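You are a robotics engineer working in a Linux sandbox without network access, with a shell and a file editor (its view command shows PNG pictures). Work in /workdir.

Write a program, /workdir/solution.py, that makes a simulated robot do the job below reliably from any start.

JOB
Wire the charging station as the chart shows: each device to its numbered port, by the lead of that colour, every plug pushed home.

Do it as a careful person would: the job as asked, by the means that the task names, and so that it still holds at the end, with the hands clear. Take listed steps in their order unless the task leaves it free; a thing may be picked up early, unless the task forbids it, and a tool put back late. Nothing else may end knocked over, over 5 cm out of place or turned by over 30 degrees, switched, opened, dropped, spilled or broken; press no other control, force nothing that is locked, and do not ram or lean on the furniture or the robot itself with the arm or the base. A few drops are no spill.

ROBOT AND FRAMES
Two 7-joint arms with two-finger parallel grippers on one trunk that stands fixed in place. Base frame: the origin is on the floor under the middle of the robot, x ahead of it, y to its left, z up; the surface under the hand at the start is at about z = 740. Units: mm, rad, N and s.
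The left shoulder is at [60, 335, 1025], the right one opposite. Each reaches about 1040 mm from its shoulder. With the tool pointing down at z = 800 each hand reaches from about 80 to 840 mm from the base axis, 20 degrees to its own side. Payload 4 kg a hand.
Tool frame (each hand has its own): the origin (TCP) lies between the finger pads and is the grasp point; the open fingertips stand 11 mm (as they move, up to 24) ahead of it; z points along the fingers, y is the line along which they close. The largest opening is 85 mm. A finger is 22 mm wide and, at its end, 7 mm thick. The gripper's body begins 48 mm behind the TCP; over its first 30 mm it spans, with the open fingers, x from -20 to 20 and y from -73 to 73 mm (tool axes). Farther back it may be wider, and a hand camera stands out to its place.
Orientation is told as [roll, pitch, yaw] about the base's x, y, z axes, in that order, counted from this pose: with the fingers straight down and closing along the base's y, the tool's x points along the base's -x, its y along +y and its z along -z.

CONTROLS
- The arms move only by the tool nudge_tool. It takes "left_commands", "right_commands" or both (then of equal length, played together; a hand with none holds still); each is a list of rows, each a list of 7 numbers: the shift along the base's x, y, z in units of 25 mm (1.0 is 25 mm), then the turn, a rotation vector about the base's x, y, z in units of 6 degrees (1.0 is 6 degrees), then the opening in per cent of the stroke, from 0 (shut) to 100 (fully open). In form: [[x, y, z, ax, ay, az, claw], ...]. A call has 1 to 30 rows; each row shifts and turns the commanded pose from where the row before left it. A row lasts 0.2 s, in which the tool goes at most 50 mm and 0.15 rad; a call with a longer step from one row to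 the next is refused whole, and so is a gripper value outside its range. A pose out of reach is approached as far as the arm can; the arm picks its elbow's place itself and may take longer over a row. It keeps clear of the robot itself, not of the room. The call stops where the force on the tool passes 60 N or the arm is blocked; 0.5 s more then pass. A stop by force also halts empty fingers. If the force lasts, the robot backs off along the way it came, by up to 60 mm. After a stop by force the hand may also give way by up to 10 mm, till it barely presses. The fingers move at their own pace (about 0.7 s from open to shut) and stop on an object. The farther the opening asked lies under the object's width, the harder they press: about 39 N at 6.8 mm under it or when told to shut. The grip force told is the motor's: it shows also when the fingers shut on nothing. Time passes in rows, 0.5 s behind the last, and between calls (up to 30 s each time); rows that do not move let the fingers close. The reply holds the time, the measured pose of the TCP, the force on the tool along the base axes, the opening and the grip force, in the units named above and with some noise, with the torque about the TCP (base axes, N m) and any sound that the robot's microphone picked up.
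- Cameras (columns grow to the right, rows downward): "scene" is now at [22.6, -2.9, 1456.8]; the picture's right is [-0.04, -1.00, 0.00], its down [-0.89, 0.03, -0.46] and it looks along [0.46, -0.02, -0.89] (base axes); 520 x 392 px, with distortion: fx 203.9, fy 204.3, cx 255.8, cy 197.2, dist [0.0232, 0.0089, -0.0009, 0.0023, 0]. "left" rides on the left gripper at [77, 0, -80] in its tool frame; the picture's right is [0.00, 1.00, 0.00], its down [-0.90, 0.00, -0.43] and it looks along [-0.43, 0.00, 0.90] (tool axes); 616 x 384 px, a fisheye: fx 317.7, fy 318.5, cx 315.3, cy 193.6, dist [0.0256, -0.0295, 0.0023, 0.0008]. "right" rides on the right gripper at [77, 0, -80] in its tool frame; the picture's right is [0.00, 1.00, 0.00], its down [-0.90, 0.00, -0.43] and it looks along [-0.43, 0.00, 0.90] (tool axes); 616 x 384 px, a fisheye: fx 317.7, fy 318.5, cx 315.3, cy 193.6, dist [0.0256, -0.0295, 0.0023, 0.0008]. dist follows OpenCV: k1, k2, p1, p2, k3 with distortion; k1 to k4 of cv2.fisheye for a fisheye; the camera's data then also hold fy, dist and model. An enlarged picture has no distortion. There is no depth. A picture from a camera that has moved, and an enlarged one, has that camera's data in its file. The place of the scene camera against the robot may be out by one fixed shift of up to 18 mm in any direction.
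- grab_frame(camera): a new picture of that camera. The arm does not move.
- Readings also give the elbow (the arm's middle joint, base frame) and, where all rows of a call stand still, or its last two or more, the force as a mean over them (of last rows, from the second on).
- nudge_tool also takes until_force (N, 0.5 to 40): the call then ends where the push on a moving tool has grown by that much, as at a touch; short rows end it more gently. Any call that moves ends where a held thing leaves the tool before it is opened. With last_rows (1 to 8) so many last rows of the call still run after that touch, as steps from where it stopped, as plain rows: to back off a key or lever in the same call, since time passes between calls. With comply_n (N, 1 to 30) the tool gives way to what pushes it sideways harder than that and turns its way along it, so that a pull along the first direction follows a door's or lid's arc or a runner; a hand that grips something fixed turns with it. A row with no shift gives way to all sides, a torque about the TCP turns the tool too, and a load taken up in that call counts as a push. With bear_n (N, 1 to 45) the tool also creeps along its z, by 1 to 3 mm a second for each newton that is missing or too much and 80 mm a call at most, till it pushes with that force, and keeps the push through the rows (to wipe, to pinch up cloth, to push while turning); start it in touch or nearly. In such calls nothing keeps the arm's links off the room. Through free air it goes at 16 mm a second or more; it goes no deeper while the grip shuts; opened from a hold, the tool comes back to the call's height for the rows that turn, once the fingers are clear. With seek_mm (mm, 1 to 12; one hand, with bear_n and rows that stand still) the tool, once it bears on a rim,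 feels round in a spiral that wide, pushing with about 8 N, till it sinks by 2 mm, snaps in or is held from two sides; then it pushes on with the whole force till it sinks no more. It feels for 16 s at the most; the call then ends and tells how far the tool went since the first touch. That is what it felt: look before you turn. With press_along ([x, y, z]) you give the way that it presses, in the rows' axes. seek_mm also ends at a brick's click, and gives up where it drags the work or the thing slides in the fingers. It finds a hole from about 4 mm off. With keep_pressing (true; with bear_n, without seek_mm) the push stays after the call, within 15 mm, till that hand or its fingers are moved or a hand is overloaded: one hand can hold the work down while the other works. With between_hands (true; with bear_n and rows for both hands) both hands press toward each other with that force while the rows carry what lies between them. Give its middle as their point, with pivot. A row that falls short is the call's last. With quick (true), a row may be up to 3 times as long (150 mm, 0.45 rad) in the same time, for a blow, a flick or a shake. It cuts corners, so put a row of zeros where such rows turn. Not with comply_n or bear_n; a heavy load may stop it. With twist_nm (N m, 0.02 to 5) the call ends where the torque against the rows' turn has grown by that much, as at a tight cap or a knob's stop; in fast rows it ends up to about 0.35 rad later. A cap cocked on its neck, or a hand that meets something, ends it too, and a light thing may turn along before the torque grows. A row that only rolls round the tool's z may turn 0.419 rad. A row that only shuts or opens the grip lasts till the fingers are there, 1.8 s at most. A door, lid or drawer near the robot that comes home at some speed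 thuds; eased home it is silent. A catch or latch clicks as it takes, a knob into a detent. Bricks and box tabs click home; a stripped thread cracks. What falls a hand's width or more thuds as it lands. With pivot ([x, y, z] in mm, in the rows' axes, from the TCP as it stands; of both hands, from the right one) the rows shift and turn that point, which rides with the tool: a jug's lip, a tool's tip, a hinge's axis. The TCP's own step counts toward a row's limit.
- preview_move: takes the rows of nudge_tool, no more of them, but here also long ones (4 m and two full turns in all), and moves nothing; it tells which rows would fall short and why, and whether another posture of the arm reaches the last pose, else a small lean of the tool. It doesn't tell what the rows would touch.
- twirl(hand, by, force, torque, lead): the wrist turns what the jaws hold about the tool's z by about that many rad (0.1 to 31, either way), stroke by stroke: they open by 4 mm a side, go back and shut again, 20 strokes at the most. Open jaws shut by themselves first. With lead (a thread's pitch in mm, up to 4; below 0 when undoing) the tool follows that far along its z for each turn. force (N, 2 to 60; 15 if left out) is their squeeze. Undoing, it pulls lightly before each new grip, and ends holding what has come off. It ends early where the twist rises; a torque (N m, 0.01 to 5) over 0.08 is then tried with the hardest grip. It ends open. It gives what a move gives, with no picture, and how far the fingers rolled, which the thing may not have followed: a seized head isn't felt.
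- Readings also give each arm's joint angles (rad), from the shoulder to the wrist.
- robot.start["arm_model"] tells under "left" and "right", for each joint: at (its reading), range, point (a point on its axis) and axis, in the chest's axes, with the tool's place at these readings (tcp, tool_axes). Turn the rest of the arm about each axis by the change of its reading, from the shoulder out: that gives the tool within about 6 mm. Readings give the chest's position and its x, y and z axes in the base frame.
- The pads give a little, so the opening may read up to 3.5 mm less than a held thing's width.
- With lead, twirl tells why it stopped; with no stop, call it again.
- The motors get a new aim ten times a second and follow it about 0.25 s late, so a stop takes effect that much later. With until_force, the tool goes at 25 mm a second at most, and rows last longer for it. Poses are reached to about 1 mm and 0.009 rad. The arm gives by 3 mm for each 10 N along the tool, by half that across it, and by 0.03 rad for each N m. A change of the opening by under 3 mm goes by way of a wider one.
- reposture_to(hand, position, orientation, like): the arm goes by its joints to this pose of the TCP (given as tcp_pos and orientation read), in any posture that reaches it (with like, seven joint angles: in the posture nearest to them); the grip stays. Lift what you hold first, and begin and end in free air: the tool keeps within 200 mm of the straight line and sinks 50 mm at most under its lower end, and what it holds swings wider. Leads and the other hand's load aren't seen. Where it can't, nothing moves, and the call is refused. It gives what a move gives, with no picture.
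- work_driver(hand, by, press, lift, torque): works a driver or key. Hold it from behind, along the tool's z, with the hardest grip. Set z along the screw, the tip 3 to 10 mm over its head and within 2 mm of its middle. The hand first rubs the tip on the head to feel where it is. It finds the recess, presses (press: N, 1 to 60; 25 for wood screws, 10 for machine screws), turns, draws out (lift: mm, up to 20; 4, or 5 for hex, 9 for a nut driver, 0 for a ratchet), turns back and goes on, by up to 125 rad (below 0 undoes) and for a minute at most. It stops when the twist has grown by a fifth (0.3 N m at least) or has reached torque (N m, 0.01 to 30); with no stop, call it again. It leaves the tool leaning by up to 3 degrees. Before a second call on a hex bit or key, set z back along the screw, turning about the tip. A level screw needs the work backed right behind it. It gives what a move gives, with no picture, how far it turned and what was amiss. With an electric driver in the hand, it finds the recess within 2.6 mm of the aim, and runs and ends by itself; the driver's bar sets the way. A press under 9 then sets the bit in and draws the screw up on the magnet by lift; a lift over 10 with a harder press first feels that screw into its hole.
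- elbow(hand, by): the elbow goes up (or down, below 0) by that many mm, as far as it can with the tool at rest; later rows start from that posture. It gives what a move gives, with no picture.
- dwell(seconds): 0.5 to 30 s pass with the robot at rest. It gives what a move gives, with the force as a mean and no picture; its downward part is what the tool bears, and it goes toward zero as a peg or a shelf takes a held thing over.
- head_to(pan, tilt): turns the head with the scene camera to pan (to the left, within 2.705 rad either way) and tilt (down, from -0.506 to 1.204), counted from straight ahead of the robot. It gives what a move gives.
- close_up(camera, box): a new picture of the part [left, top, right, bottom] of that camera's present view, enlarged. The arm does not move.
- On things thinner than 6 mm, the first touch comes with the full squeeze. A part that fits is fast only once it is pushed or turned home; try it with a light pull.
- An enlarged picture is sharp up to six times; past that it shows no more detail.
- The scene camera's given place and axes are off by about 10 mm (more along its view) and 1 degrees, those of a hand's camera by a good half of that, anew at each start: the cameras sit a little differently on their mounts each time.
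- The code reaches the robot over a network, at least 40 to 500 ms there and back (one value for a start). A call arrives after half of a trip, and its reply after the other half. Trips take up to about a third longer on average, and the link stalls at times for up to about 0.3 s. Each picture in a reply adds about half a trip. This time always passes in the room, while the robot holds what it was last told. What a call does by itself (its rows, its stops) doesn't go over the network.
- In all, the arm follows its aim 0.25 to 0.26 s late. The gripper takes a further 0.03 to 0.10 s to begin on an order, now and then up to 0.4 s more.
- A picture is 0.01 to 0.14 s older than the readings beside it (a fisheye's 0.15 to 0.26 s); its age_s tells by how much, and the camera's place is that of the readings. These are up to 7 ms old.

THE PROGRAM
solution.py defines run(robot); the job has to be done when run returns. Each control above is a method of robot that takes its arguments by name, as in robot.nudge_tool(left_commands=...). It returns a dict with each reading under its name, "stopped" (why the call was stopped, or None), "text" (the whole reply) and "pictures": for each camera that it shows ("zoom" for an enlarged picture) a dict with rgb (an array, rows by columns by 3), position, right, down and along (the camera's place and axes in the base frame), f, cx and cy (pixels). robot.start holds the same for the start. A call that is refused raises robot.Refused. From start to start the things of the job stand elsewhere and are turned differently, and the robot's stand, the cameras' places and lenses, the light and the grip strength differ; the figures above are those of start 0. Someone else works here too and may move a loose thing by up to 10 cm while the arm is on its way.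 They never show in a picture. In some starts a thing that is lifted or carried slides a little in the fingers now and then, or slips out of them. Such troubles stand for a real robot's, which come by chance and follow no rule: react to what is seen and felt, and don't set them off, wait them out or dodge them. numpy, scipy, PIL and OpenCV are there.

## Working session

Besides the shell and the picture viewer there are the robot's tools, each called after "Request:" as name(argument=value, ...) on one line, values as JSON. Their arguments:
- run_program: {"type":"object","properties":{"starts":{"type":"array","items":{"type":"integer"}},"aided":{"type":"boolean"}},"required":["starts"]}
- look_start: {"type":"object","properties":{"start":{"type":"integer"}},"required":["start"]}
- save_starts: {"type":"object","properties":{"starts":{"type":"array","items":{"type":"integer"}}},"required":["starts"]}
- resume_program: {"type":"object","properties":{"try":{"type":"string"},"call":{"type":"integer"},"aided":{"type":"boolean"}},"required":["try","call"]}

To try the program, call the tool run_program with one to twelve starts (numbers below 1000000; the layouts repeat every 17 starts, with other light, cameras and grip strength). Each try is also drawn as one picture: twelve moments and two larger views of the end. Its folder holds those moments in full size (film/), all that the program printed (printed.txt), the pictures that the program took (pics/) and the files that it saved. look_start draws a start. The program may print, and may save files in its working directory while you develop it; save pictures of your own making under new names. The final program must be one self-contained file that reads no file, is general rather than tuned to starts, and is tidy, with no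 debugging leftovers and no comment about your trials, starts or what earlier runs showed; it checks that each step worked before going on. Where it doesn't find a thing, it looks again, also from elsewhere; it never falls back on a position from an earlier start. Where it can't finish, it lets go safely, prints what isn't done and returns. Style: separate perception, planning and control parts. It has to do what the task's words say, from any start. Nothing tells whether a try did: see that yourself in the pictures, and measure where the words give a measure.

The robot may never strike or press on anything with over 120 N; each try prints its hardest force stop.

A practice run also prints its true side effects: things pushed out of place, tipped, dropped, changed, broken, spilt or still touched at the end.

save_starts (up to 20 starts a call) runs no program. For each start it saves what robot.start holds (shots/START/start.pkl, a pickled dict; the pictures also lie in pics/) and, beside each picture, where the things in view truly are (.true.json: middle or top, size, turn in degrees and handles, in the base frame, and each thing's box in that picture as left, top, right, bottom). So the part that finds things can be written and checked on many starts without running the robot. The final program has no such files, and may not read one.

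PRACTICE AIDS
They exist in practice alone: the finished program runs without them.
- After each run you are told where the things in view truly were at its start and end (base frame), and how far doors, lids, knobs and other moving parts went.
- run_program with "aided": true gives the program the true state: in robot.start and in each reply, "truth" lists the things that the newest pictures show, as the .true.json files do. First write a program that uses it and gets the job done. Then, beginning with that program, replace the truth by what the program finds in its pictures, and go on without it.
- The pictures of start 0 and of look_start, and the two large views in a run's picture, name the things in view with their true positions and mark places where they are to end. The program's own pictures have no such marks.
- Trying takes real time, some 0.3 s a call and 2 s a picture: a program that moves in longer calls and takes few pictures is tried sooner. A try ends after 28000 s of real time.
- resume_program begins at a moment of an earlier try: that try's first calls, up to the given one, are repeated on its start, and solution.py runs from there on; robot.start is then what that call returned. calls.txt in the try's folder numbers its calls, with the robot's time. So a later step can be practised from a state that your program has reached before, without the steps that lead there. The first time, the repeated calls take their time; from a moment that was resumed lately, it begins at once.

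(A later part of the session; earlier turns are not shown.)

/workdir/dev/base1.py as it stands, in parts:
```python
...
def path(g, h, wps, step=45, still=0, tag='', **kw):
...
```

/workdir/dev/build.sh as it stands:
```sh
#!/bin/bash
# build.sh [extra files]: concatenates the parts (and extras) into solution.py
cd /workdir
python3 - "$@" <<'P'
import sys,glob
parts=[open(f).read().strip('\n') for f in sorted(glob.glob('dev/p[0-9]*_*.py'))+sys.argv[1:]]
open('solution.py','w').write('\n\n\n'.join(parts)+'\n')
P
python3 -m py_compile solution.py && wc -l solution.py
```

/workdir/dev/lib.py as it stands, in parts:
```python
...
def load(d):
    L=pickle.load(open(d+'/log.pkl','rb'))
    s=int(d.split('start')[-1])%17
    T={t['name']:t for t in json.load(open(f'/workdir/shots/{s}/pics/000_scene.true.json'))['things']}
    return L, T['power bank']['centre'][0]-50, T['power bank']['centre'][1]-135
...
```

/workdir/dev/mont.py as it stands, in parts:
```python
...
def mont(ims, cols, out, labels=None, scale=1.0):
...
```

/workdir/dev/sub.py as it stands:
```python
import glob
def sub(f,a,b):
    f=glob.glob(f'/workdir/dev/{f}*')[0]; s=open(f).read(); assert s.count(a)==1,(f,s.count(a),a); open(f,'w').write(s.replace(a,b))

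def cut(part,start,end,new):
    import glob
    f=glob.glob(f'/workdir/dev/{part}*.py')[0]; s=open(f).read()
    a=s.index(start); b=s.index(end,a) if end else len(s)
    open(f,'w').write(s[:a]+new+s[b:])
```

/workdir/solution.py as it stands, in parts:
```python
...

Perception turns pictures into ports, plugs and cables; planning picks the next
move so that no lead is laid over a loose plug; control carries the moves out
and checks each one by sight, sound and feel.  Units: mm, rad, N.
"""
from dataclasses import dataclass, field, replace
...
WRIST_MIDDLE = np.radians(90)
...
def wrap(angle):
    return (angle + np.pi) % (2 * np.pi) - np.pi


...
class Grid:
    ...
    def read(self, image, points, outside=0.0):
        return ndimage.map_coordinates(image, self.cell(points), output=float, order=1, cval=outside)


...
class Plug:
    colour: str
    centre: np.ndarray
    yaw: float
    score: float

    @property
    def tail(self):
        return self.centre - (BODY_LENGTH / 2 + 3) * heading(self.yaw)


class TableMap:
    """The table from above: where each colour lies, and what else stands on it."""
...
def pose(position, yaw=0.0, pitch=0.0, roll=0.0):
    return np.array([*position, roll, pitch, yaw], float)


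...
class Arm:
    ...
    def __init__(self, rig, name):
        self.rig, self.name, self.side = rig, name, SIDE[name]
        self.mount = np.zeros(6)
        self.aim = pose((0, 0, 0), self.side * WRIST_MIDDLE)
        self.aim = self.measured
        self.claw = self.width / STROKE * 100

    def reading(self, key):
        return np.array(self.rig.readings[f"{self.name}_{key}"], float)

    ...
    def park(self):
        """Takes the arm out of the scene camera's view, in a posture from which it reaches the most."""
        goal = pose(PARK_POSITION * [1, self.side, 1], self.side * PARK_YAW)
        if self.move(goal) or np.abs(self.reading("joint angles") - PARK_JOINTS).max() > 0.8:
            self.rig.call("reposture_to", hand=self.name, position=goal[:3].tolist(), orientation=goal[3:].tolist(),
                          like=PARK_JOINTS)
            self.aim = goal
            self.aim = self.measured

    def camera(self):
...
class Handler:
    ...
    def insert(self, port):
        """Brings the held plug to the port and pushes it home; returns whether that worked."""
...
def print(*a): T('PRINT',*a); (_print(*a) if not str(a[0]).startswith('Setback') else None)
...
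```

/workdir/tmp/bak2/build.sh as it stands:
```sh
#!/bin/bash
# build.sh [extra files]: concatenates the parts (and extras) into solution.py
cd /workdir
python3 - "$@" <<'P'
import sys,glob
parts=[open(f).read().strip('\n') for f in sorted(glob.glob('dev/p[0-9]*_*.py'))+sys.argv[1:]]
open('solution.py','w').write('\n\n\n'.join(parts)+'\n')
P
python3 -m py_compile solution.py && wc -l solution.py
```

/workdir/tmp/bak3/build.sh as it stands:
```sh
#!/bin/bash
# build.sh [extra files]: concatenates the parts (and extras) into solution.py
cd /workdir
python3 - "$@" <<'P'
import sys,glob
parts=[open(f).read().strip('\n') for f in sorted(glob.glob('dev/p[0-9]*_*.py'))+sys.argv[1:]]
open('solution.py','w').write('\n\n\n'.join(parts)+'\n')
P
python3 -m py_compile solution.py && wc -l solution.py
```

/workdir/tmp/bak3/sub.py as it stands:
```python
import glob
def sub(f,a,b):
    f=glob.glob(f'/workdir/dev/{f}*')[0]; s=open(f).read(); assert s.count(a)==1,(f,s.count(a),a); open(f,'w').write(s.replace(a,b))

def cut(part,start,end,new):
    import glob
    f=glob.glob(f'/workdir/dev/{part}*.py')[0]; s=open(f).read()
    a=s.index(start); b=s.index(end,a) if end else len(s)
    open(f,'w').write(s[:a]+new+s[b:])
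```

View /workdir/tmp/a.png

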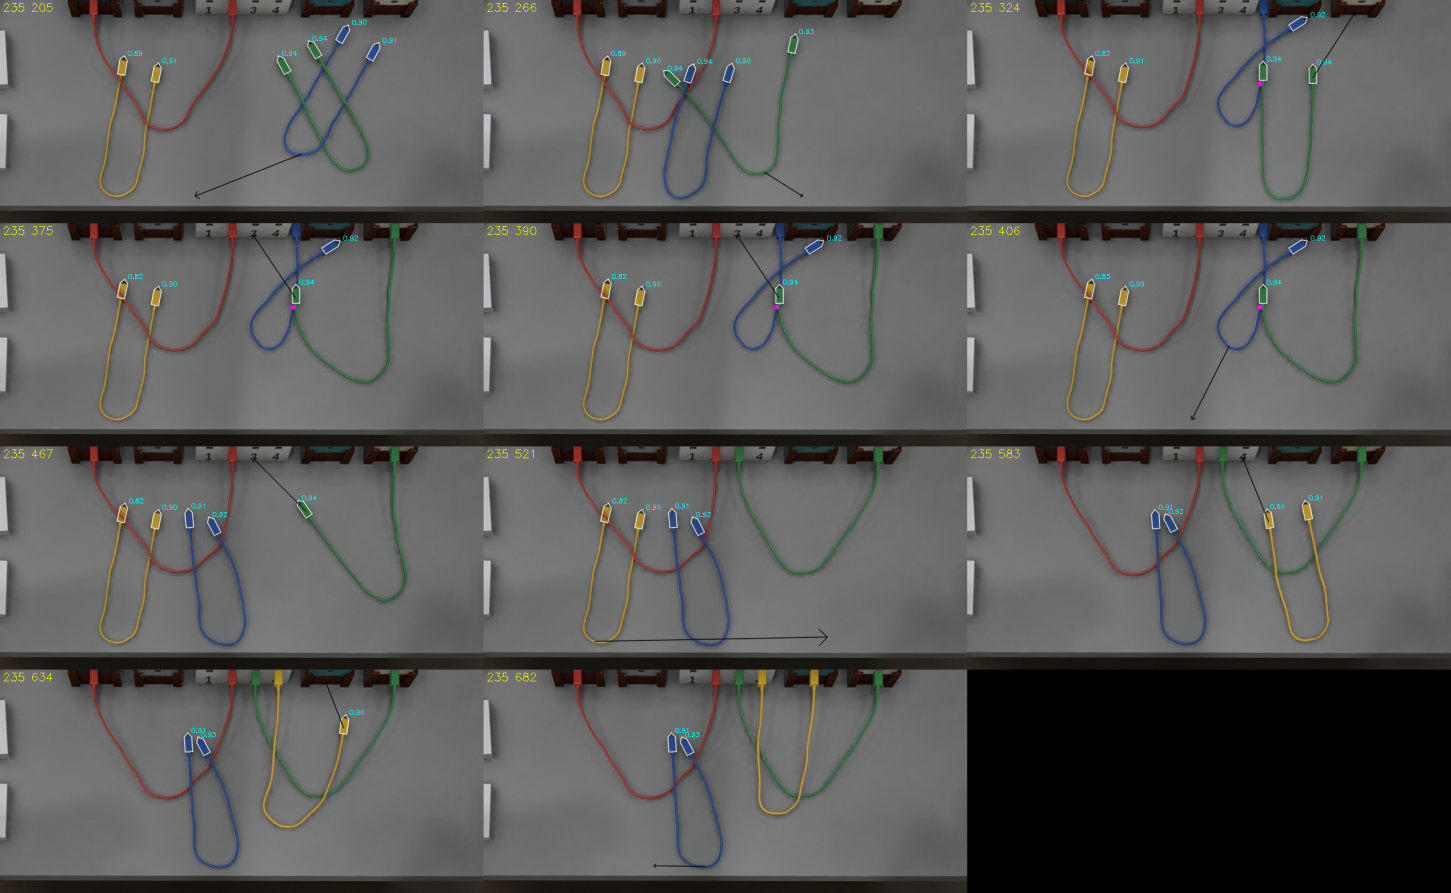

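```bash
cd /workdir; cat > tmp/e4.py <<'E'
import sys; sys.path.insert(0,'/workdir/dev')
from sub import *
sub('p70','''        self.aim = pose((0, 0, 0), self.side * WRIST_MIDDLE)
        self.aim = self.measured
''','''        self.aim = self.measured_near(self.side * WRIST_MIDDLE)
''')
sub('p70','''    @property
    def measured(self):
        now = np.concatenate([self.reading("tcp_pos"), self.reading("orientation")])
        now[5] = self.aim[5] + wrap(now[5] - self.aim[5])
        return now
''','''    def measured_near(self, yaw):
        """The measured pose, its yaw within half a turn of the given one."""
        now = np.concatenate([self.reading("tcp_pos"), self.reading("orientation")])
        now[5] = yaw + wrap(now[5] - yaw)
        return now

    @property
    def measured(self):
        return self.measured_near(self.aim[5])
''')
sub('p70','''            self.aim = goal
            self.aim = self.measured
''','''            self.aim = self.measured_near(goal[5])
''')
sub('p00','''Perception turns pictures into ports, plugs and cables; planning picks the next
move so that no lead is laid over a loose plug; control carries the moves out
and checks each one by sight, sound and feel.  Units: mm, rad, N.
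''','''Perception turns pictures into the chart's wiring and into ports, plugs and
cables; planning picks the next move so that the leads do not tangle; control
carries the moves out and checks each one by sight, sound and feel.
Units: mm, rad, N.
''')
E
python3 tmp/e4.py; dev/build.sh; awk 'length>120' solution.py; grep -n -E '^\s*#' solution.py | grep -v -- '-----'; grep -n -i -E 'open\(|pickle|truth|debug|trial|start [0-9]|print\(' solution.py; python3 -c "
import re
s=open('solution.py').read()
print(len(re.findall(r'\n{4,}',s)), len(re.findall(r'[ \t]+\n',s)))"; cp solution.py tmp/final_candidate.py
```

```text
1898 solution.py
19:# The robot and the shapes of the things
33:# How far from its shoulder a hand that points down can be: near the table, and at the shoulder's height.
55:# From the ports' faces: the part of the table that is watched, where plugs are laid and where fingers may come down.
82:# Perception: cameras and flat maps
180:# Perception: ports and the hand cameras' mounts
297:# Perception: plugs and cables on the table
461:# Perception: the charger from afar, and the chart
565:# Perception: the plug between the fingers
619:# Perception: the state of the whole job
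725:# Planning
734:# A lead that is laid down by its bend: how far ahead its plugs touch down, and where they come to lie.
738:# A loose lead that lies on another nearer than this to the fingers is lifted along with it.
1151:# Control: the robot and its arms
1305:# Control: finding the station
1309:# Viewpoints of a left hand: distance, elevation, and the tool's yaw, pitch and roll.
1437:# Control: handling the plugs
1450:# A lead held by its bend: the rise at which it hangs free, the way up as (share of the shift, rise),
1451:# and the way down as (distance ahead of its spot, rise).
1475:    # The poses of a move
1525:    # Taking hold
1588:    # Laying down
1676:    # Plugging in
1748:    # Whole moves
1802:# The job
1814:        print(f"Setback: {trouble}.")
1898:    print(f"Not done: {'; '.join(undone)}." if undone else "All eight plugs are home.")
0 0
```

Request:
run_program(starts=[306,307,308,309,310,311,312,313,314,315,316,317])

```text
start 306: the program ran to its end; ended at 728 s after 436 calls; force stops 0; side effects: none; picture: runs/034_start306/film.png
truly, at the start (base frame, mm): red lead middle [265.0, -112.0, 745.0]; red plug middle [348.0, -22.0, 744.0], turned -57.0 degrees; red plug middle [380.0, -76.0, 745.0], turned -58.0 degrees; blue lead middle [308.0, -244.0, 742.0]; blue plug middle [427.0, -261.0, 744.0], turned -112.0 degrees; blue plug middle [406.0, -313.0, 744.0], turned -112.0 degrees; yellow lead middle [325.0, 72.0, 742.0]; yellow plug middle [445.0, 73.0, 744.0], turned -103.0 degrees; yellow plug middle [433.0, 18.0, 744.0], turned -103.0 degrees; green lead middle [298.0, -110.0, 742.0]; green plug middle [417.0, -126.0, 744.0], turned -112.0 degrees; green plug middle [395.0, -179.0, 744.0], turned -109.0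 degrees; travel speaker middle [533.0, -195.0, 775.0], turned -90.0 degrees; pocket router middle [539.0, -295.0, 768.0], turned -90.0 degrees; power bank middle [540.0, 75.0, 768.0], turned -90.0 degrees; loan phone middle [562.0, 175.0, 768.0], turned -90.0 degrees
truly, at the end (base frame, mm): red lead middle [373.0, 67.0, 754.0]; red plug middle [478.0, 176.0, 768.0], turned -90.0 degrees; red plug middle [478.0, -42.0, 768.0], turned -90.0 degrees; blue lead middle [363.0, 30.0, 755.0]; blue plug middle [478.0, 75.0, 768.0], turned -90.0 degrees; blue plug middle [478.0, -6.0, 768.0], turned -90.0 degrees; yellow lead middle [363.0, -151.0, 755.0]; yellow plug middle [478.0, -114.0, 768.0], turned -90.0 degrees; yellow plug middle [478.0, -195.0, 768.0], turned -90.0 degrees; green lead middle [374.0, -186.0, 754.0]; green plug middle [478.0, -78.0, 768.0], turned -90.0 degrees; green plug middle [478.0, -295.0, 768.0], turned -90.0 degrees; wide rocker middle [332.0, 532.0, 744.0], turned -94.0 degrees; scrap tray middle [285.0, -530.0, 755.0], turned -90.0 degrees; switch module middle [246.0, 554.0, 752.0], turned -86.0 degrees; switch module middle [246.0, 501.0, 752.0], turned -93.0 degrees
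All eight plugs are home.

start 307: the program ran to its end; ended at 702 s after 410 calls; force stops 0; side effects: none; picture: runs/034_start307/film.png
truly, at the start (base frame, mm): red lead middle [312.0, -16.0, 742.0]; red plug middle [411.0, 45.0, 744.0], turned -73.0 degrees; red plug middle [436.0, -5.0, 744.0], turned -75.0 degrees; blue lead middle [374.0, -288.0, 742.0]; blue plug middle [482.0, -238.0, 744.0], turned -79.0 degrees; blue plug middle [493.0, -293.0, 744.0], turned -79.0 degrees; yellow lead middle [379.0, 158.0, 742.0]; yellow plug middle [488.0, 207.0, 744.0], turned -79.0 degrees; yellow plug middle [499.0, 152.0, 744.0], turned -79.0 degrees; green lead middle [300.0, -34.0, 745.0]; green plug middle [431.0, -49.0, 744.0], turned -100.0 degrees; green plug middle [383.0, -102.0, 744.0], turned -105.0 degrees; travel speaker middle [583.0, -145.0, 775.0], turned -90.0 degrees; power bank middle [590.0, 125.0, 768.0], turned -90.0 degrees; pocket router middle [589.0, -245.0, 768.0], turned -90.0 degrees; loan phone middle [612.0, 225.0, 768.0], turned -90.0 degrees
truly, at the end (base frame, mm): red lead middle [423.0, 117.0, 754.0]; red plug middle [528.0, 224.0, 768.0], turned -90.0 degrees; red plug middle [528.0, 8.0, 768.0], turned -90.0 degrees; blue lead middle [413.0, 79.0, 755.0]; blue plug middle [528.0, 124.0, 768.0], turned -90.0 degrees; blue plug middle [528.0, 44.0, 768.0], turned -90.0 degrees; yellow lead middle [413.0, -102.0, 755.0]; yellow plug middle [528.0, -64.0, 768.0], turned -90.0 degrees; yellow plug middle [528.0, -145.0, 768.0], turned -90.0 degrees; green lead middle [424.0, -136.0, 754.0]; green plug middle [528.0, -28.0, 768.0], turned -89.0 degrees; green plug middle [528.0, -245.0,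 768.0], turned -90.0 degrees; switch module middle [296.0, 551.0, 752.0], turned -93.0 degrees; scrap tray middle [335.0, -480.0, 755.0], turned -90.0 degrees; earpiece speaker middle [350.0, -610.0, 749.0], turned -90.0 degrees; switch module middle [296.0, 604.0, 752.0], turned -86.0 degrees
All eight plugs are home.

start 308: the program ran to its end; ended at 699 s after 402 calls; force stops 0; side effects: none; picture: runs/034_start308/film.png
truly, at the start (base frame, mm): red lead middle [431.0, 156.0, 742.0]; red plug middle [548.0, 184.0, 744.0], turned -90.0 degrees; red plug middle [547.0, 128.0, 744.0], turned -90.0 degrees; blue lead middle [371.0, -118.0, 742.0]; blue plug middle [489.0, -95.0, 744.0], turned -92.0 degrees; blue plug middle [487.0, -151.0, 744.0], turned -92.0 degrees; yellow lead middle [451.0, 256.0, 742.0]; yellow plug middle [564.0, 295.0, 744.0], turned -84.0 degrees; yellow plug middle [570.0, 240.0, 744.0], turned -84.0 degrees; green lead middle [467.0, -16.0, 742.0]; green plug middle [575.0, 37.0, 744.0], turned -77.0 degrees; green plug middle [587.0, -17.0, 744.0], turned -77.0 degrees; power bank middle [690.0, 175.0, 768.0], turned -90.0 degrees; loan phone middle [712.0, 275.0, 768.0], turned -90.0 degrees; travel speaker middle [683.0, -95.0, 775.0], turned -90.0 degrees; cover frame middle [560.0, 460.0, 747.0], turned -87.0 degrees
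truly, at the end (base frame, mm): red lead middle [523.0, 167.0, 753.0]; red plug middle [628.0, 275.0, 767.0], turned -90.0 degrees; red plug middle [628.0, 58.0, 768.0], turned -90.0 degrees; blue lead middle [513.0, 133.0, 754.0]; blue plug middle [628.0, 176.0, 768.0], turned -90.0 degrees; blue plug middle [628.0, 94.0, 768.0], turned -90.0 degrees; yellow lead middle [513.0, -50.0, 755.0]; yellow plug middle [628.0, -13.0, 768.0], turned -90.0 degrees; yellow plug middle [628.0, -94.0, 768.0], turned -90.0 degrees; green lead middle [524.0, -85.0, 753.0]; green plug middle [628.0, 22.0, 768.0], turned -90.0 degrees; green plug middle [628.0, -194.0, 768.0], turned -90.0 degrees; switch module middle [396.0, 601.0, 752.0], turned -93.0 degrees; switch module middle [396.0, 654.0, 752.0], turned -86.0 degrees; earpiece speaker middle [450.0, -560.0, 749.0], turned -90.0 degrees; cover frame middle [430.0, 460.0, 747.0], turned -92.0 degrees
Setback: the left arm did not arrive: stopped in row 7 (left hand): the force on the tool changed by as much as was asked; the commanded pose now lies on the row's line, as far along as the tool got.
All eight plugs are home.

start 309: the program ran to its end; ended at 894 s after 437 calls; force stops 0; side effects: none; picture: runs/034_start309/film.png
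truly, at the start (base frame, mm): red lead middle [360.0, -22.0, 742.0]; red plug middle [477.0, 4.0, 744.0], turned -91.0 degrees; red plug middle [476.0, -52.0, 744.0], turned -91.0 degrees; blue lead middle [323.0, -348.0, 742.0]; blue plug middle [419.0, -276.0, 744.0], turned -67.0 degrees; blue plug middle [441.0, -328.0, 744.0], turned -67.0 degrees; yellow lead middle [375.0, 75.0, 742.0]; yellow plug middle [479.0, 134.0, 744.0], turned -74.0 degrees; yellow plug middle [495.0, 80.0, 744.0], turned -74.0 degrees; green lead middle [353.0, -191.0, 742.0]; green plug middle [445.0, -115.0, 744.0], turned -64.0 degrees; green plug middle [469.0, -165.0, 744.0], turned -64.0 degrees; pocket router middle [589.0, -345.0, 768.0], turned -90.0 degrees; travel speaker middle [583.0, -245.0, 775.0], turned -90.0 degrees; power bank middle [590.0, 25.0, 768.0], turned -90.0 degrees; scrap tray middle [335.0, -580.0, 755.0], turned -90.0 degrees
truly, at the end (base frame, mm): red lead middle [424.0, 17.0, 753.0]; red plug middle [528.0, 126.0, 768.0], turned -90.0 degrees; red plug middle [528.0, -92.0, 768.0], turned -90.0 degrees; blue lead middle [413.0, -22.0, 755.0]; blue plug middle [528.0, 25.0, 768.0], turned -90.0 degrees; blue plug middle [528.0, -56.0, 768.0], turned -90.0 degrees; yellow lead middle [413.0, -203.0, 754.0]; yellow plug middle [528.0, -164.0, 768.0], turned -90.0 degrees; yellow plug middle [528.0, -245.0, 768.0], turned -90.0 degrees; green lead middle [424.0, -236.0, 753.0]; green plug middle [528.0, -128.0, 768.0], turned -90.0 degrees; green plug middle [528.0, -345.0, 768.0], turned -90.0 degrees; scrap tray middle [335.0, -580.0, 755.0], turned -90.0 degrees; switch module middle [296.0, 557.0, 752.0], turned -92.0 degrees; switch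 module middle [296.0, 504.0, 752.0], turned -86.0 degrees; switch module middle [296.0, 610.0, 752.0], turned -85.0 degrees
All eight plugs are home.

start 310: the program ran to its end; ended at 853 s after 481 calls; force stops 0; side effects: none; picture: runs/034_start310/film.png
truly, at the start (base frame, mm): red lead middle [354.0, 105.0, 744.0]; red plug middle [473.0, 70.0, 745.0], turned -120.0 degrees; red plug middle [436.0, 21.0, 744.0], turned -117.0 degrees; blue lead middle [363.0, -182.0, 742.0]; blue plug middle [483.0, -187.0, 744.0], turned -106.0 degrees; blue plug middle [468.0, -240.0, 744.0], turned -106.0 degrees; yellow lead middle [360.0, 102.0, 744.0]; yellow plug middle [454.0, 175.0, 744.0], turned -69.0 degrees; yellow plug middle [481.0, 122.0, 744.0], turned -66.0 degrees; green lead middle [375.0, -27.0, 742.0]; green plug middle [490.0, -61.0, 744.0], turned -120.0 degrees; green plug middle [462.0, -110.0, 744.0], turned -120.0 degrees; loan phone middle [612.0, 225.0, 768.0], turned -90.0 degrees; power bank middle [590.0, 125.0, 768.0], turned -90.0 degrees; pocket router middle [589.0, -245.0, 768.0], turned -90.0 degrees; travel speaker middle [583.0, -145.0, 775.0], turned -90.0 degrees
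truly, at the end (base frame, mm): red lead middle [423.0, 116.0, 754.0]; red plug middle [528.0, 225.0, 768.0], turned -90.0 degrees; red plug middle [528.0, 8.0, 768.0], turned -90.0 degrees; blue lead middle [413.0, 80.0, 754.0]; blue plug middle [528.0, 125.0, 768.0], turned -90.0 degrees; blue plug middle [528.0, 44.0, 768.0], turned -90.0 degrees; yellow lead middle [413.0, -104.0, 755.0]; yellow plug middle [528.0, -64.0, 768.0], turned -90.0 degrees; yellow plug middle [528.0, -146.0, 768.0], turned -90.0 degrees; green lead middle [424.0, -136.0, 754.0]; green plug middle [528.0, -28.0, 768.0], turned -90.0 degrees; green plug middle [528.0, -245.0, 768.0], turned -90.0 degrees; switch module middle [296.0, 551.0, 752.0], turned -93.0 degrees; switch module middle [296.0, 604.0, 752.0], turned -86.0 degrees; scrap tray middle [335.0, -480.0, 755.0], turned -90.0 degrees; earpiece speaker middle [350.0, -610.0, 749.0], turned -90.0 degrees
All eight plugs are home.

start 311: the program ran to its end; ended at 795 s after 460 calls; force stops 0; side effects: none; picture: runs/034_start311/film.png
truly, at the start (base frame, mm): red lead middle [346.0, -40.0, 742.0]; red plug middle [435.0, 40.0, 744.0], turned -62.0 degrees; red plug middle [462.0, -9.0, 744.0], turned -62.0 degrees; blue lead middle [331.0, -278.0, 743.0]; blue plug middle [451.0, -268.0, 744.0], turned -92.0 degrees; blue plug middle [441.0, -319.0, 744.0], turned -100.0 degrees; yellow lead middle [263.0, 97.0, 742.0]; yellow plug middle [380.0, 69.0, 744.0], turned -117.0 degrees; yellow plug middle [354.0, 19.0, 744.0], turned -117.0 degrees; green lead middle [336.0, -205.0, 743.0]; green plug middle [443.0, -144.0, 744.0], turned -74.0 degrees; green plug middle [453.0, -200.0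, 744.0], turned -73.0 degrees; power bank middle [590.0, 75.0, 768.0], turned -90.0 degrees; loan phone middle [612.0, 175.0, 768.0], turned -90.0 degrees; travel speaker middle [583.0, -195.0, 775.0], turned -90.0 degrees; charging chart middle [794.0, -60.0, 873.0], turned -90.0 degrees
truly, at the end (base frame, mm): red lead middle [423.0, 67.0, 754.0]; red plug middle [528.0, 175.0, 768.0], turned -90.0 degrees; red plug middle [528.0, -42.0, 768.0], turned -90.0 degrees; blue lead middle [413.0, 39.0, 755.0]; blue plug middle [528.0, 75.0, 768.0], turned -90.0 degrees; blue plug middle [528.0, -5.0, 768.0], turned -90.0 degrees; yellow lead middle [413.0, -154.0, 755.0]; yellow plug middle [528.0, -114.0, 768.0], turned -90.0 degrees; yellow plug middle [528.0, -194.0, 768.0], turned -90.0 degrees; green lead middle [424.0, -185.0, 754.0]; green plug middle [528.0, -77.0, 768.0], turned -90.0 degrees; green plug middle [528.0, -295.0, 768.0], turned -90.0 degrees; scrap tray middle [335.0, -530.0, 755.0], turned -90.0 degrees; switch module middle [296.0, 554.0, 752.0], turned -86.0 degrees; switch module middle [296.0, 501.0, 752.0], turned -93.0 degrees; switch module middle [296.0, 607.0, 752.0], turned -92.0 degrees
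All eight plugs are home.

start 312: the program ran to its end; ended at 723 s after 416 calls; force stops 0; side effects: none; picture: runs/034_start312/film.png
truly, at the start (base frame, mm): red lead middle [286.0, 31.0, 742.0]; red plug middle [390.0, 91.0, 744.0], turned -74.0 degrees; red plug middle [406.0, 37.0, 744.0], turned -74.0 degrees; blue lead middle [332.0, -299.0, 742.0]; blue plug middle [413.0, -211.0, 744.0], turned -56.0 degrees; blue plug middle [444.0, -258.0, 744.0], turned -56.0 degrees; yellow lead middle [327.0, 147.0, 742.0]; yellow plug middle [425.0, 216.0, 744.0], turned -68.0 degrees; yellow plug middle [446.0, 164.0, 744.0], turned -68.0 degrees; green lead middle [319.0, -172.0, 742.0]; green plug middle [424.0, -114.0, 744.0], turned -75.0 degrees; green plug middle [439.0, -169.0, 744.0], turned -75.0 degrees; loan phone middle [562.0, 225.0, 768.0], turned -90.0 degrees; pocket router middle [539.0, -245.0, 768.0], turned -90.0 degrees; power bank middle [540.0, 125.0, 768.0], turned -90.0 degrees; travel speaker middle [533.0, -145.0, 775.0], turned -90.0 degrees
truly, at the end (base frame, mm): red lead middle [374.0, 116.0, 754.0]; red plug middle [478.0, 225.0, 768.0], turned -90.0 degrees; red plug middle [478.0, 8.0, 768.0], turned -90.0 degrees; blue lead middle [363.0, 80.0, 754.0]; blue plug middle [478.0, 124.0, 768.0], turned -90.0 degrees; blue plug middle [478.0, 44.0, 768.0], turned -90.0 degrees; yellow lead middle [363.0, -101.0, 755.0]; yellow plug middle [478.0, -64.0, 768.0], turned -90.0 degrees; yellow plug middle [478.0, -145.0, 768.0], turned -90.0 degrees; green lead middle [374.0, -136.0, 754.0]; green plug middle [478.0, -28.0, 768.0], turned -90.0 degrees; green plug middle [478.0, -245.0, 768.0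], turned -90.0 degrees; wide rocker middle [332.0, 518.0, 744.0], turned -93.0 degrees; wide rocker middle [332.0, 582.0, 744.0], turned -94.0 degrees; switch module middle [246.0, 551.0, 752.0], turned -93.0 degrees; earpiece speaker middle [300.0, -610.0, 749.0], turned -90.0 degrees
All eight plugs are home.

start 313: the program ran to its end; ended at 725 s after 516 calls; force stops 0; side effects: none; picture: runs/034_start313/film.png
truly, at the start (base frame, mm): red lead middle [310.0, 57.0, 742.0]; red plug middle [427.0, 86.0, 744.0], turned -89.0 degrees; red plug middle [428.0, 30.0, 744.0], turned -89.0 degrees; blue lead middle [258.0, -240.0, 742.0]; blue plug middle [347.0, -160.0, 744.0], turned -62.0 degrees; blue plug middle [374.0, -209.0, 744.0], turned -62.0 degrees; yellow lead middle [293.0, 259.0, 742.0]; yellow plug middle [411.0, 235.0, 744.0], turned -115.0 degrees; yellow plug middle [388.0, 185.0, 744.0], turned -115.0 degrees; green lead middle [311.0, -58.0, 742.0]; green plug middle [427.0, -86.0, 744.0], turned -117.0 degrees; green plug middle [402.0, -136.0, 744.0], turned -117.0 degrees; pocket router middle [539.0, -245.0, 768.0], turned -90.0 degrees; travel speaker middle [533.0, -145.0, 775.0], turned -90.0 degrees; power bank middle [540.0, 125.0, 768.0], turned -90.0 degrees; loan phone middle [562.0, 225.0, 768.0], turned -90.0 degrees
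truly, at the end (base frame, mm): red lead middle [373.0, 116.0, 754.0]; red plug middle [478.0, 225.0, 768.0], turned -90.0 degrees; red plug middle [478.0, 8.0, 768.0], turned -90.0 degrees; blue lead middle [363.0, 79.0, 757.0]; blue plug middle [478.0, 44.0, 768.0], turned 90.0 degrees; blue plug middle [478.0, 125.0, 768.0], turned 90.0 degrees; yellow lead middle [363.0, -103.0, 754.0]; yellow plug middle [478.0, -64.0, 768.0], turned -90.0 degrees; yellow plug middle [478.0, -144.0, 768.0], turned -90.0 degrees; green lead middle [374.0, -136.0, 754.0]; green plug middle [478.0, -28.0, 768.0], turned -90.0 degrees; green plug middle [478.0, -245.0, 768.0], turned -90.0 degrees; wide rocker middle [332.0, 518.0, 744.0], turned -93.0 degrees; earpiece speaker middle [300.0, -610.0, 749.0], turned -90.0 degrees; scrap tray middle [285.0, -480.0, 755.0], turned -90.0 degrees; wide rocker middle [332.0, 582.0, 744.0], turned -94.0 degrees
All eight plugs are home.

start 314: the program ran to its end; ended at 837 s after 401 calls; force stops 0; side effects: none; picture: runs/034_start314/film.png
truly, at the start (base frame, mm): red lead middle [431.0, 30.0, 742.0]; red plug middle [510.0, 120.0, 744.0], turned -55.0 degrees; red plug middle [542.0, 75.0, 744.0], turned -55.0 degrees; blue lead middle [351.0, -201.0, 742.0]; blue plug middle [469.0, -182.0, 744.0], turned -94.0 degrees; blue plug middle [465.0, -238.0, 744.0], turned -94.0 degrees; yellow lead middle [378.0, 241.0, 742.0]; yellow plug middle [497.0, 227.0, 744.0], turned -110.0 degrees; yellow plug middle [478.0, 175.0, 744.0], turned -110.0 degrees; green lead middle [424.0, -116.0, 742.0]; green plug middle [541.0, -89.0, 744.0], turned -91.0 degrees; green plug middle [540.0, -145.0,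 744.0], turned -91.0 degrees; pocket router middle [639.0, -245.0, 768.0], turned -90.0 degrees; travel speaker middle [633.0, -145.0, 775.0], turned -90.0 degrees; scrap tray middle [385.0, -480.0, 755.0], turned -90.0 degrees; earpiece cap middle [650.0, -520.0, 752.0], turned -90.0 degrees
truly, at the end (base frame, mm): red lead middle [473.0, 116.0, 753.0]; red plug middle [578.0, 225.0, 768.0], turned -90.0 degrees; red plug middle [578.0, 8.0, 768.0], turned -90.0 degrees; blue lead middle [463.0, 80.0, 754.0]; blue plug middle [578.0, 124.0, 768.0], turned -90.0 degrees; blue plug middle [578.0, 44.0, 768.0], turned -90.0 degrees; yellow lead middle [463.0, -101.0, 754.0]; yellow plug middle [578.0, -64.0, 768.0], turned -90.0 degrees; yellow plug middle [578.0, -145.0, 768.0], turned -90.0 degrees; green lead middle [474.0, -136.0, 753.0]; green plug middle [578.0, -28.0, 768.0], turned -90.0 degrees; green plug middle [578.0, -244.0, 768.0], turned -91.0 degrees; switch module middle [346.0, 551.0, 752.0], turned -93.0 degrees; switch module middle [346.0, 604.0, 752.0], turned -86.0 degrees; scrap tray middle [385.0, -480.0, 755.0], turned -90.0 degrees; earpiece speaker middle [400.0, -610.0, 749.0], turned -90.0 degrees
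Setback: the right arm did not arrive: stopped in row 2 (right hand): the force on the tool changed by as much as was asked; the commanded pose now lies on the row's line, as far along as the tool got.
All eight plugs are home.

start 315: the program ran to its end; ended at 771 s after 450 calls; force stops 0; side effects: none; picture: runs/034_start315/film.png
truly, at the start (base frame, mm): red lead middle [352.0, 45.0, 743.0]; red plug middle [448.0, 118.0, 744.0], turned -65.0 degrees; red plug middle [470.0, 65.0, 744.0], turned -66.0 degrees; blue lead middle [316.0, -141.0, 742.0]; blue plug middle [434.0, -162.0, 744.0], turned -114.0 degrees; blue plug middle [412.0, -213.0, 744.0], turned -114.0 degrees; yellow lead middle [386.0, 234.0, 742.0]; yellow plug middle [502.0, 267.0, 744.0], turned -87.0 degrees; yellow plug middle [504.0, 211.0, 744.0], turned -87.0 degrees; green lead middle [333.0, 33.0, 744.0]; green plug middle [451.0, 13.0, 745.0], turned -113.0 degrees; green plug middle [428.0, -39.0, 744.0], turned -113.0 degrees; travel speaker middle [583.0, -145.0, 775.0], turned -90.0 degrees; pocket router middle [589.0, -245.0, 768.0], turned -90.0 degrees; power bank middle [590.0, 125.0, 768.0], turned -90.0 degrees; loan phone middle [612.0, 225.0, 768.0], turned -90.0 degrees
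truly, at the end (base frame, mm): red lead middle [423.0, 116.0, 753.0]; red plug middle [528.0, 224.0, 768.0], turned -90.0 degrees; red plug middle [528.0, 8.0, 768.0], turned -90.0 degrees; blue lead middle [413.0, 79.0, 754.0]; blue plug middle [528.0, 124.0, 768.0], turned -90.0 degrees; blue plug middle [528.0, 44.0, 768.0], turned -90.0 degrees; yellow lead middle [413.0, -100.0, 754.0]; yellow plug middle [528.0, -64.0, 768.0], turned -90.0 degrees; yellow plug middle [528.0, -145.0, 768.0], turned -90.0 degrees; green lead middle [424.0, -135.0, 754.0]; green plug middle [528.0, -27.0, 768.0], turned -90.0 degrees; green plug middle [528.0, -245.0, 768.0], turned -90.0 degrees; switch module middle [296.0, 551.0, 752.0], turned -93.0 degrees; scrap tray middle [335.0, -480.0, 755.0], turned -90.0 degrees; switch module middle [296.0, 604.0, 752.0], turned -86.0 degrees; earpiece speaker middle [350.0, -610.0, 749.0], turned -90.0 degrees
All eight plugs are home.

start 316: the program ran to its end; ended at 662 s after 353 calls; force stops 0; side effects: ch red lead a on the floor; ch red lead b is still touched; picture: runs/034_start316/film.png
truly, at the start (base frame, mm): red lead middle [363.0, 62.0, 743.0]; red plug middle [471.0, 12.0, 744.0], turned -127.0 degrees; red plug middle [439.0, -31.0, 744.0], turned -128.0 degrees; blue lead middle [281.0, -210.0, 742.0]; blue plug middle [395.0, -247.0, 744.0], turned -122.0 degrees; blue plug middle [366.0, -295.0, 744.0], turned -122.0 degrees; yellow lead middle [366.0, 111.0, 743.0]; yellow plug middle [482.0, 116.0, 744.0], turned -97.0 degrees; yellow plug middle [481.0, 79.0, 744.0], turned -99.0 degrees; green lead middle [376.0, -99.0, 742.0]; green plug middle [491.0, -65.0, 744.0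], turned -87.0 degrees; green plug middle [493.0, -121.0, 744.0], turned -87.0 degrees; travel speaker middle [583.0, -245.0, 775.0], turned -90.0 degrees; pocket router middle [589.0, -345.0, 768.0], turned -90.0 degrees; power bank middle [590.0, 25.0, 768.0], turned -90.0 degrees; loan phone middle [612.0, 125.0, 768.0], turned -90.0 degrees
truly, at the end (base frame, mm): red lead middle [199.0, 161.0, 67.0]; red plug middle [298.0, 288.0, 8.0], turned -135.0 degrees; red plug middle [132.0, 54.0, 144.0], turned 168.0 degrees; blue lead middle [413.0, -19.0, 754.0]; blue plug middle [528.0, 25.0, 768.0], turned -90.0 degrees; blue plug middle [528.0, -56.0, 768.0], turned -90.0 degrees; yellow lead middle [413.0, -202.0, 755.0]; yellow plug middle [528.0, -164.0, 768.0], turned -90.0 degrees; yellow plug middle [528.0, -245.0, 768.0], turned -90.0 degrees; green lead middle [423.0, -238.0, 753.0]; green plug middle [527.0, -128.0, 768.0], turned -87.0 degrees; green plug middle [528.0, -344.0, 768.0], turned -90.0 degrees; switch module middle [296.0, 557.0, 752.0], turned -92.0 degrees; switch module middle [296.0, 504.0, 752.0], turned -86.0 degrees; scrap tray middle [335.0, -580.0, 755.0], turned -90.0 degrees; switch module middle [296.0, 610.0, 752.0], turned -85.0 degrees
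Not done: the red plug is not home in the charger's port 2; the red plug is not home in device 1 from the left.

start 317: the program ran to its end; ended at 704 s after 409 calls; force stops 0; side effects: none; picture: runs/034_start317/film.png
truly, at the start (base frame, mm): red lead middle [372.0, 58.0, 742.0]; red plug middle [486.0, 95.0, 744.0], turned -86.0 degrees; red plug middle [491.0, 39.0, 744.0], turned -86.0 degrees; blue lead middle [380.0, -170.0, 742.0]; blue plug middle [495.0, -135.0, 744.0], turned -87.0 degrees; blue plug middle [498.0, -191.0, 744.0], turned -87.0 degrees; yellow lead middle [375.0, 290.0, 742.0]; yellow plug middle [487.0, 246.0, 744.0], turned -125.0 degrees; yellow plug middle [455.0, 200.0, 744.0], turned -125.0 degrees; green lead middle [416.0, -54.0, 742.0]; green plug middle [531.0, -24.0, 744.0], turned -89.0 degrees; green plug middle [532.0, -80.0, 744.0], turned -89.0 degrees; loan phone middle [662.0, 275.0, 768.0], turned -90.0 degrees; power bank middle [640.0, 175.0, 768.0], turned -90.0 degrees; cover frame middle [510.0, 460.0, 747.0], turned -87.0 degrees; cover frame middle [380.0, 460.0, 747.0], turned -92.0 degrees
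truly, at the end (base frame, mm): red lead middle [474.0, 166.0, 754.0]; red plug middle [578.0, 275.0, 768.0], turned -90.0 degrees; red plug middle [578.0, 58.0, 768.0], turned -90.0 degrees; blue lead middle [463.0, 130.0, 755.0]; blue plug middle [578.0, 175.0, 768.0], turned -90.0 degrees; blue plug middle [578.0, 94.0, 768.0], turned -90.0 degrees; yellow lead middle [463.0, -51.0, 755.0]; yellow plug middle [578.0, -14.0, 768.0], turned -90.0 degrees; yellow plug middle [578.0, -95.0, 768.0], turned -90.0 degrees; green lead middle [474.0, -86.0, 754.0]; green plug middle [578.0, 22.0, 768.0], turned -90.0 degrees; green plug middle [578.0, -195.0, 768.0], turned -90.0 degrees; switch module middle [346.0, 601.0, 752.0], turned -93.0 degrees; earpiece speaker middle [400.0, -560.0, 749.0], turned -90.0 degrees; cover frame middle [380.0, 460.0, 747.0], turned -92.0 degrees; switch module middle [346.0, 654.0, 752.0], turned -86.0 degrees
All eight plugs are home.
```

```bash
cd /workdir; ls runs/034_start316/pics | grep png | tr '\n' ' '; echo; head -5 runs/034_start316/calls.txt | cut -c1-200; cat runs/034_start316/printed.txt; cat dev/mont.py | head -20; python3 - <<'E'
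import json,glob
f=sorted(glob.glob('/workdir/runs/034_start316/pics/*.json'))[20]; print(f, {k:v for k,v in json.load(open(f)).items()})
E
```

```text
000_left.png 000_right.png 000_scene.png 008_scene.png 009_zoom.png 010_zoom.png 014_zoom.png 017_zoom.png 021_zoom.png 024_zoom.png 028_zoom.png 031_zoom.png 035_zoom.png 038_zoom.png 043_zoom.png 047_zoom.png 050_zoom.png 054_zoom.png 057_zoom.png 061_zoom.png 065_zoom.png 068_zoom.png 070_zoom.png 072_zoom.png 073_zoom.png 077_zoom.png 097_zoom.png 102_zoom.png 103_zoom.png 107_zoom.png 117_zoom.png 131_zoom.png 132_zoom.png 136_zoom.png 145_zoom.png 150_zoom.png 164_zoom.png 165_zoom.png 169_zoom.png 187_zoom.png 193_zoom.png 194_zoom.png 199_zoom.png 216_zoom.png 221_zoom.png 222_zoom.png 225_zoom.png 234_zoom.png 240_zoom.png 254_zoom.png 255_zoom.png 258_zoom.png 267_zoom.png 280_zoom.png 281_zoom.png 284_zoom.png 301_zoom.png 302_zoom.png 307_zoom.png 323_zoom.png 327_zoom.png 328_zoom.png 332_zoom.png 340_zoom.png 354_zoom.png 355_zoom.png 358_zoom.png 367_zoom.png 379_zoom.png 380_zoom.png 383_scene.png 384_zoom.png 385_zoom.png 388_scene.png 389_zoom.png 390_zoom.png 393_scene.png 394_zoom.png 395_zoom.png 398_scene.png 399_zoom.png 400_zoom.png 
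1 4.1 s nudge_tool
2 7.0 s reposture_to
3 9.8 s nudge_tool
4 11.0 s head_to
5 12.2 s dwell
Not done: the red plug is not home in the charger's port 2; the red plug is not home in device 1 from the left.
import cv2, numpy as np, sys
def mont(ims, cols, out, labels=None, scale=1.0):
    h=max(i.shape[0] for i in ims); w=max(i.shape[1] for i in ims)
    rows=[]
    for r in range(0,len(ims),cols):
        hh=max(i.shape[0] for i in ims[r:r+cols])
        row=np.zeros((hh,w*cols,3),np.uint8)
        for k,i in enumerate(ims[r:r+cols]):
            row[:i.shape[0],k*w:k*w+i.shape[1]]=i
            if labels: cv2.putText(row,str(labels[r+k]),(k*w+4,18),0,0.6,(0,255,255),1)
        rows.append(row)
    m=np.vstack(rows)
    if scale!=1: m=cv2.resize(m,None,fx=scale,fy=scale,interpolation=cv2.INTER_AREA if scale<1 else cv2.INTER_CUBIC)
    cv2.imwrite(out,m)
if __name__=='__main__':
    d=sys.argv[1]; cols=int(sys.argv[2]); sc=float(sys.argv[3]); names=sys.argv[4:]
    import glob
    fs=[glob.glob(f'{d}/pics/{n}*.png')[0] for n in names]
    mont([cv2.imread(f) for f in fs],cols,'/workdir/tmp/a.png',names,sc)
/workdir/runs/034_start316/pics/065_zoom.json {'position': [371.0, -294.7, 874.0], 'right': [-0.0045, 1.0, 0.0003], 'down': [0.5025, 0.002, 0.8645], 'along': [0.8645, 0.004, -0.5026], 'f': 451.2, 'cx': 307.4, 'cy': 307.1, 'age_s': 0.211}
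```

```bash
cd /workdir; python3 - <<'E'
import sys; sys.path.insert(0,'dev')
from mont import *
d='runs/034_start316/pics/'
ims=[];lab=[]
for n in (72,102,131,164,193,221,254,280,301):
    a,b=[cv2.imread(f'{d}{k:03d}_zoom.png') for k in (n,n+1)]
    h=300; a,b=[cv2.resize(i,(int(i.shape[1]*h/i.shape[0]),h),interpolation=cv2.INTER_AREA) for i in (a,b)]
    ims.append(np.hstack([a,b])); lab.append(n)
mont(ims,3,'tmp/a.png',lab,0.85)
print(ims[0].shape)
E
```

```text
(300, 794, 3)
```

View /workdir/tmp/a.png

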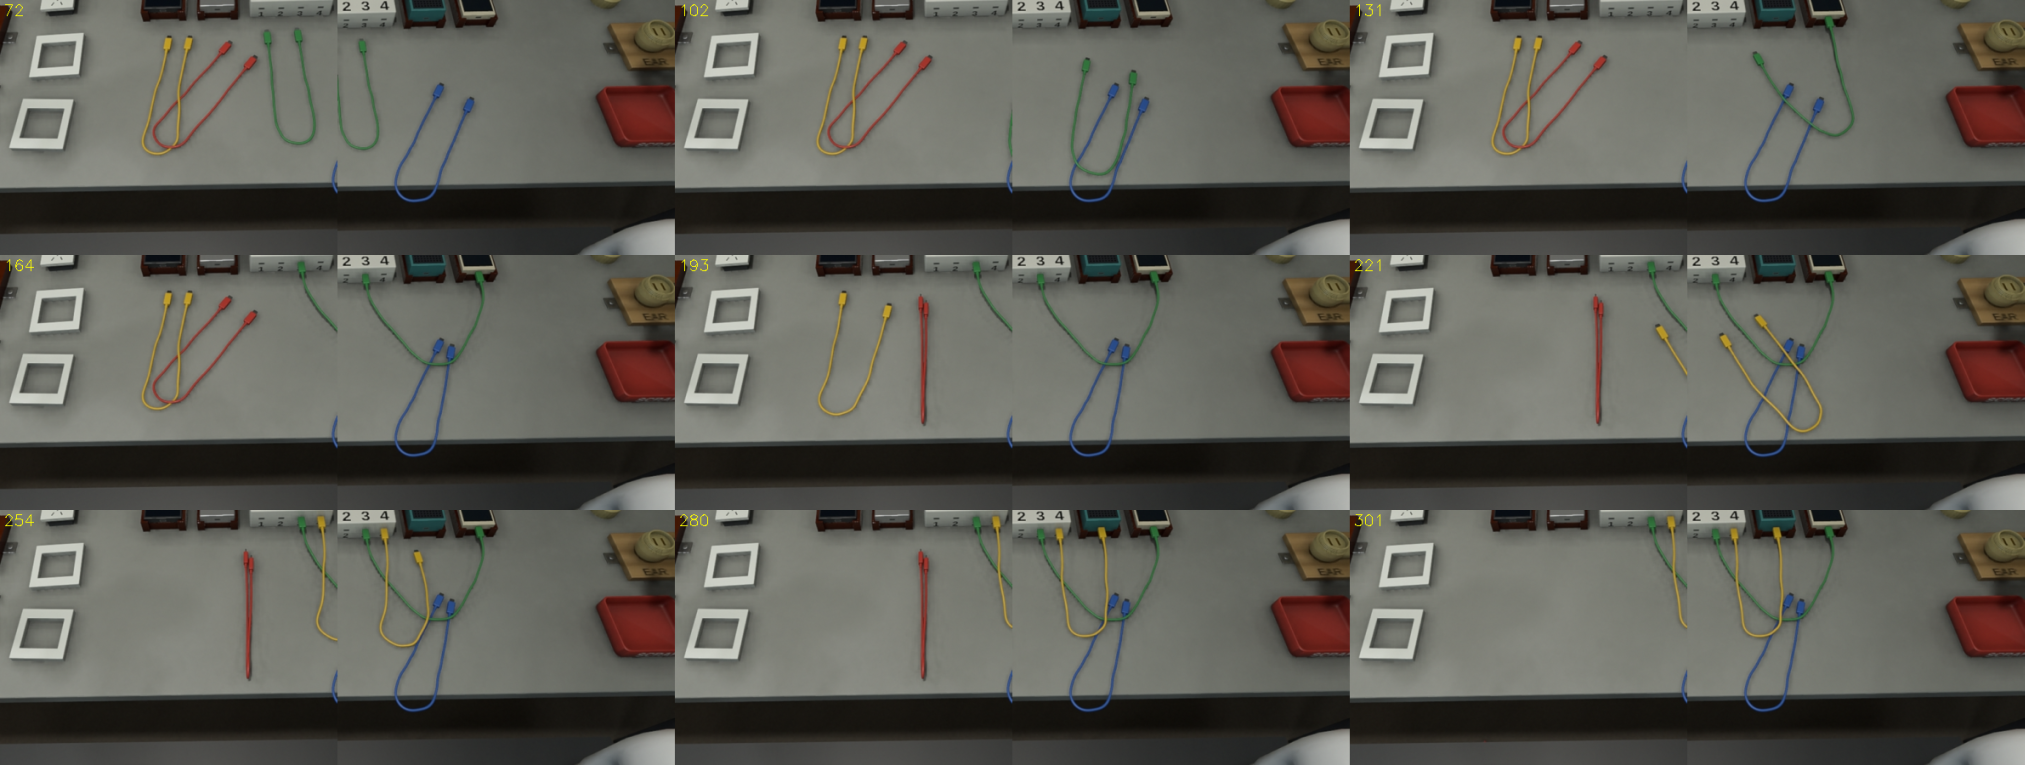

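```bash
cd /workdir && ls runs | tail -5 && ls runs/034 && wc -l solution.py dev/p*.py && cat dev/build.sh && cat dev/mont.py
```

```text
034_start313
034_start314
034_start315
034_start316
034_start317ls: cannot access 'runs/034': No such file or directory
```

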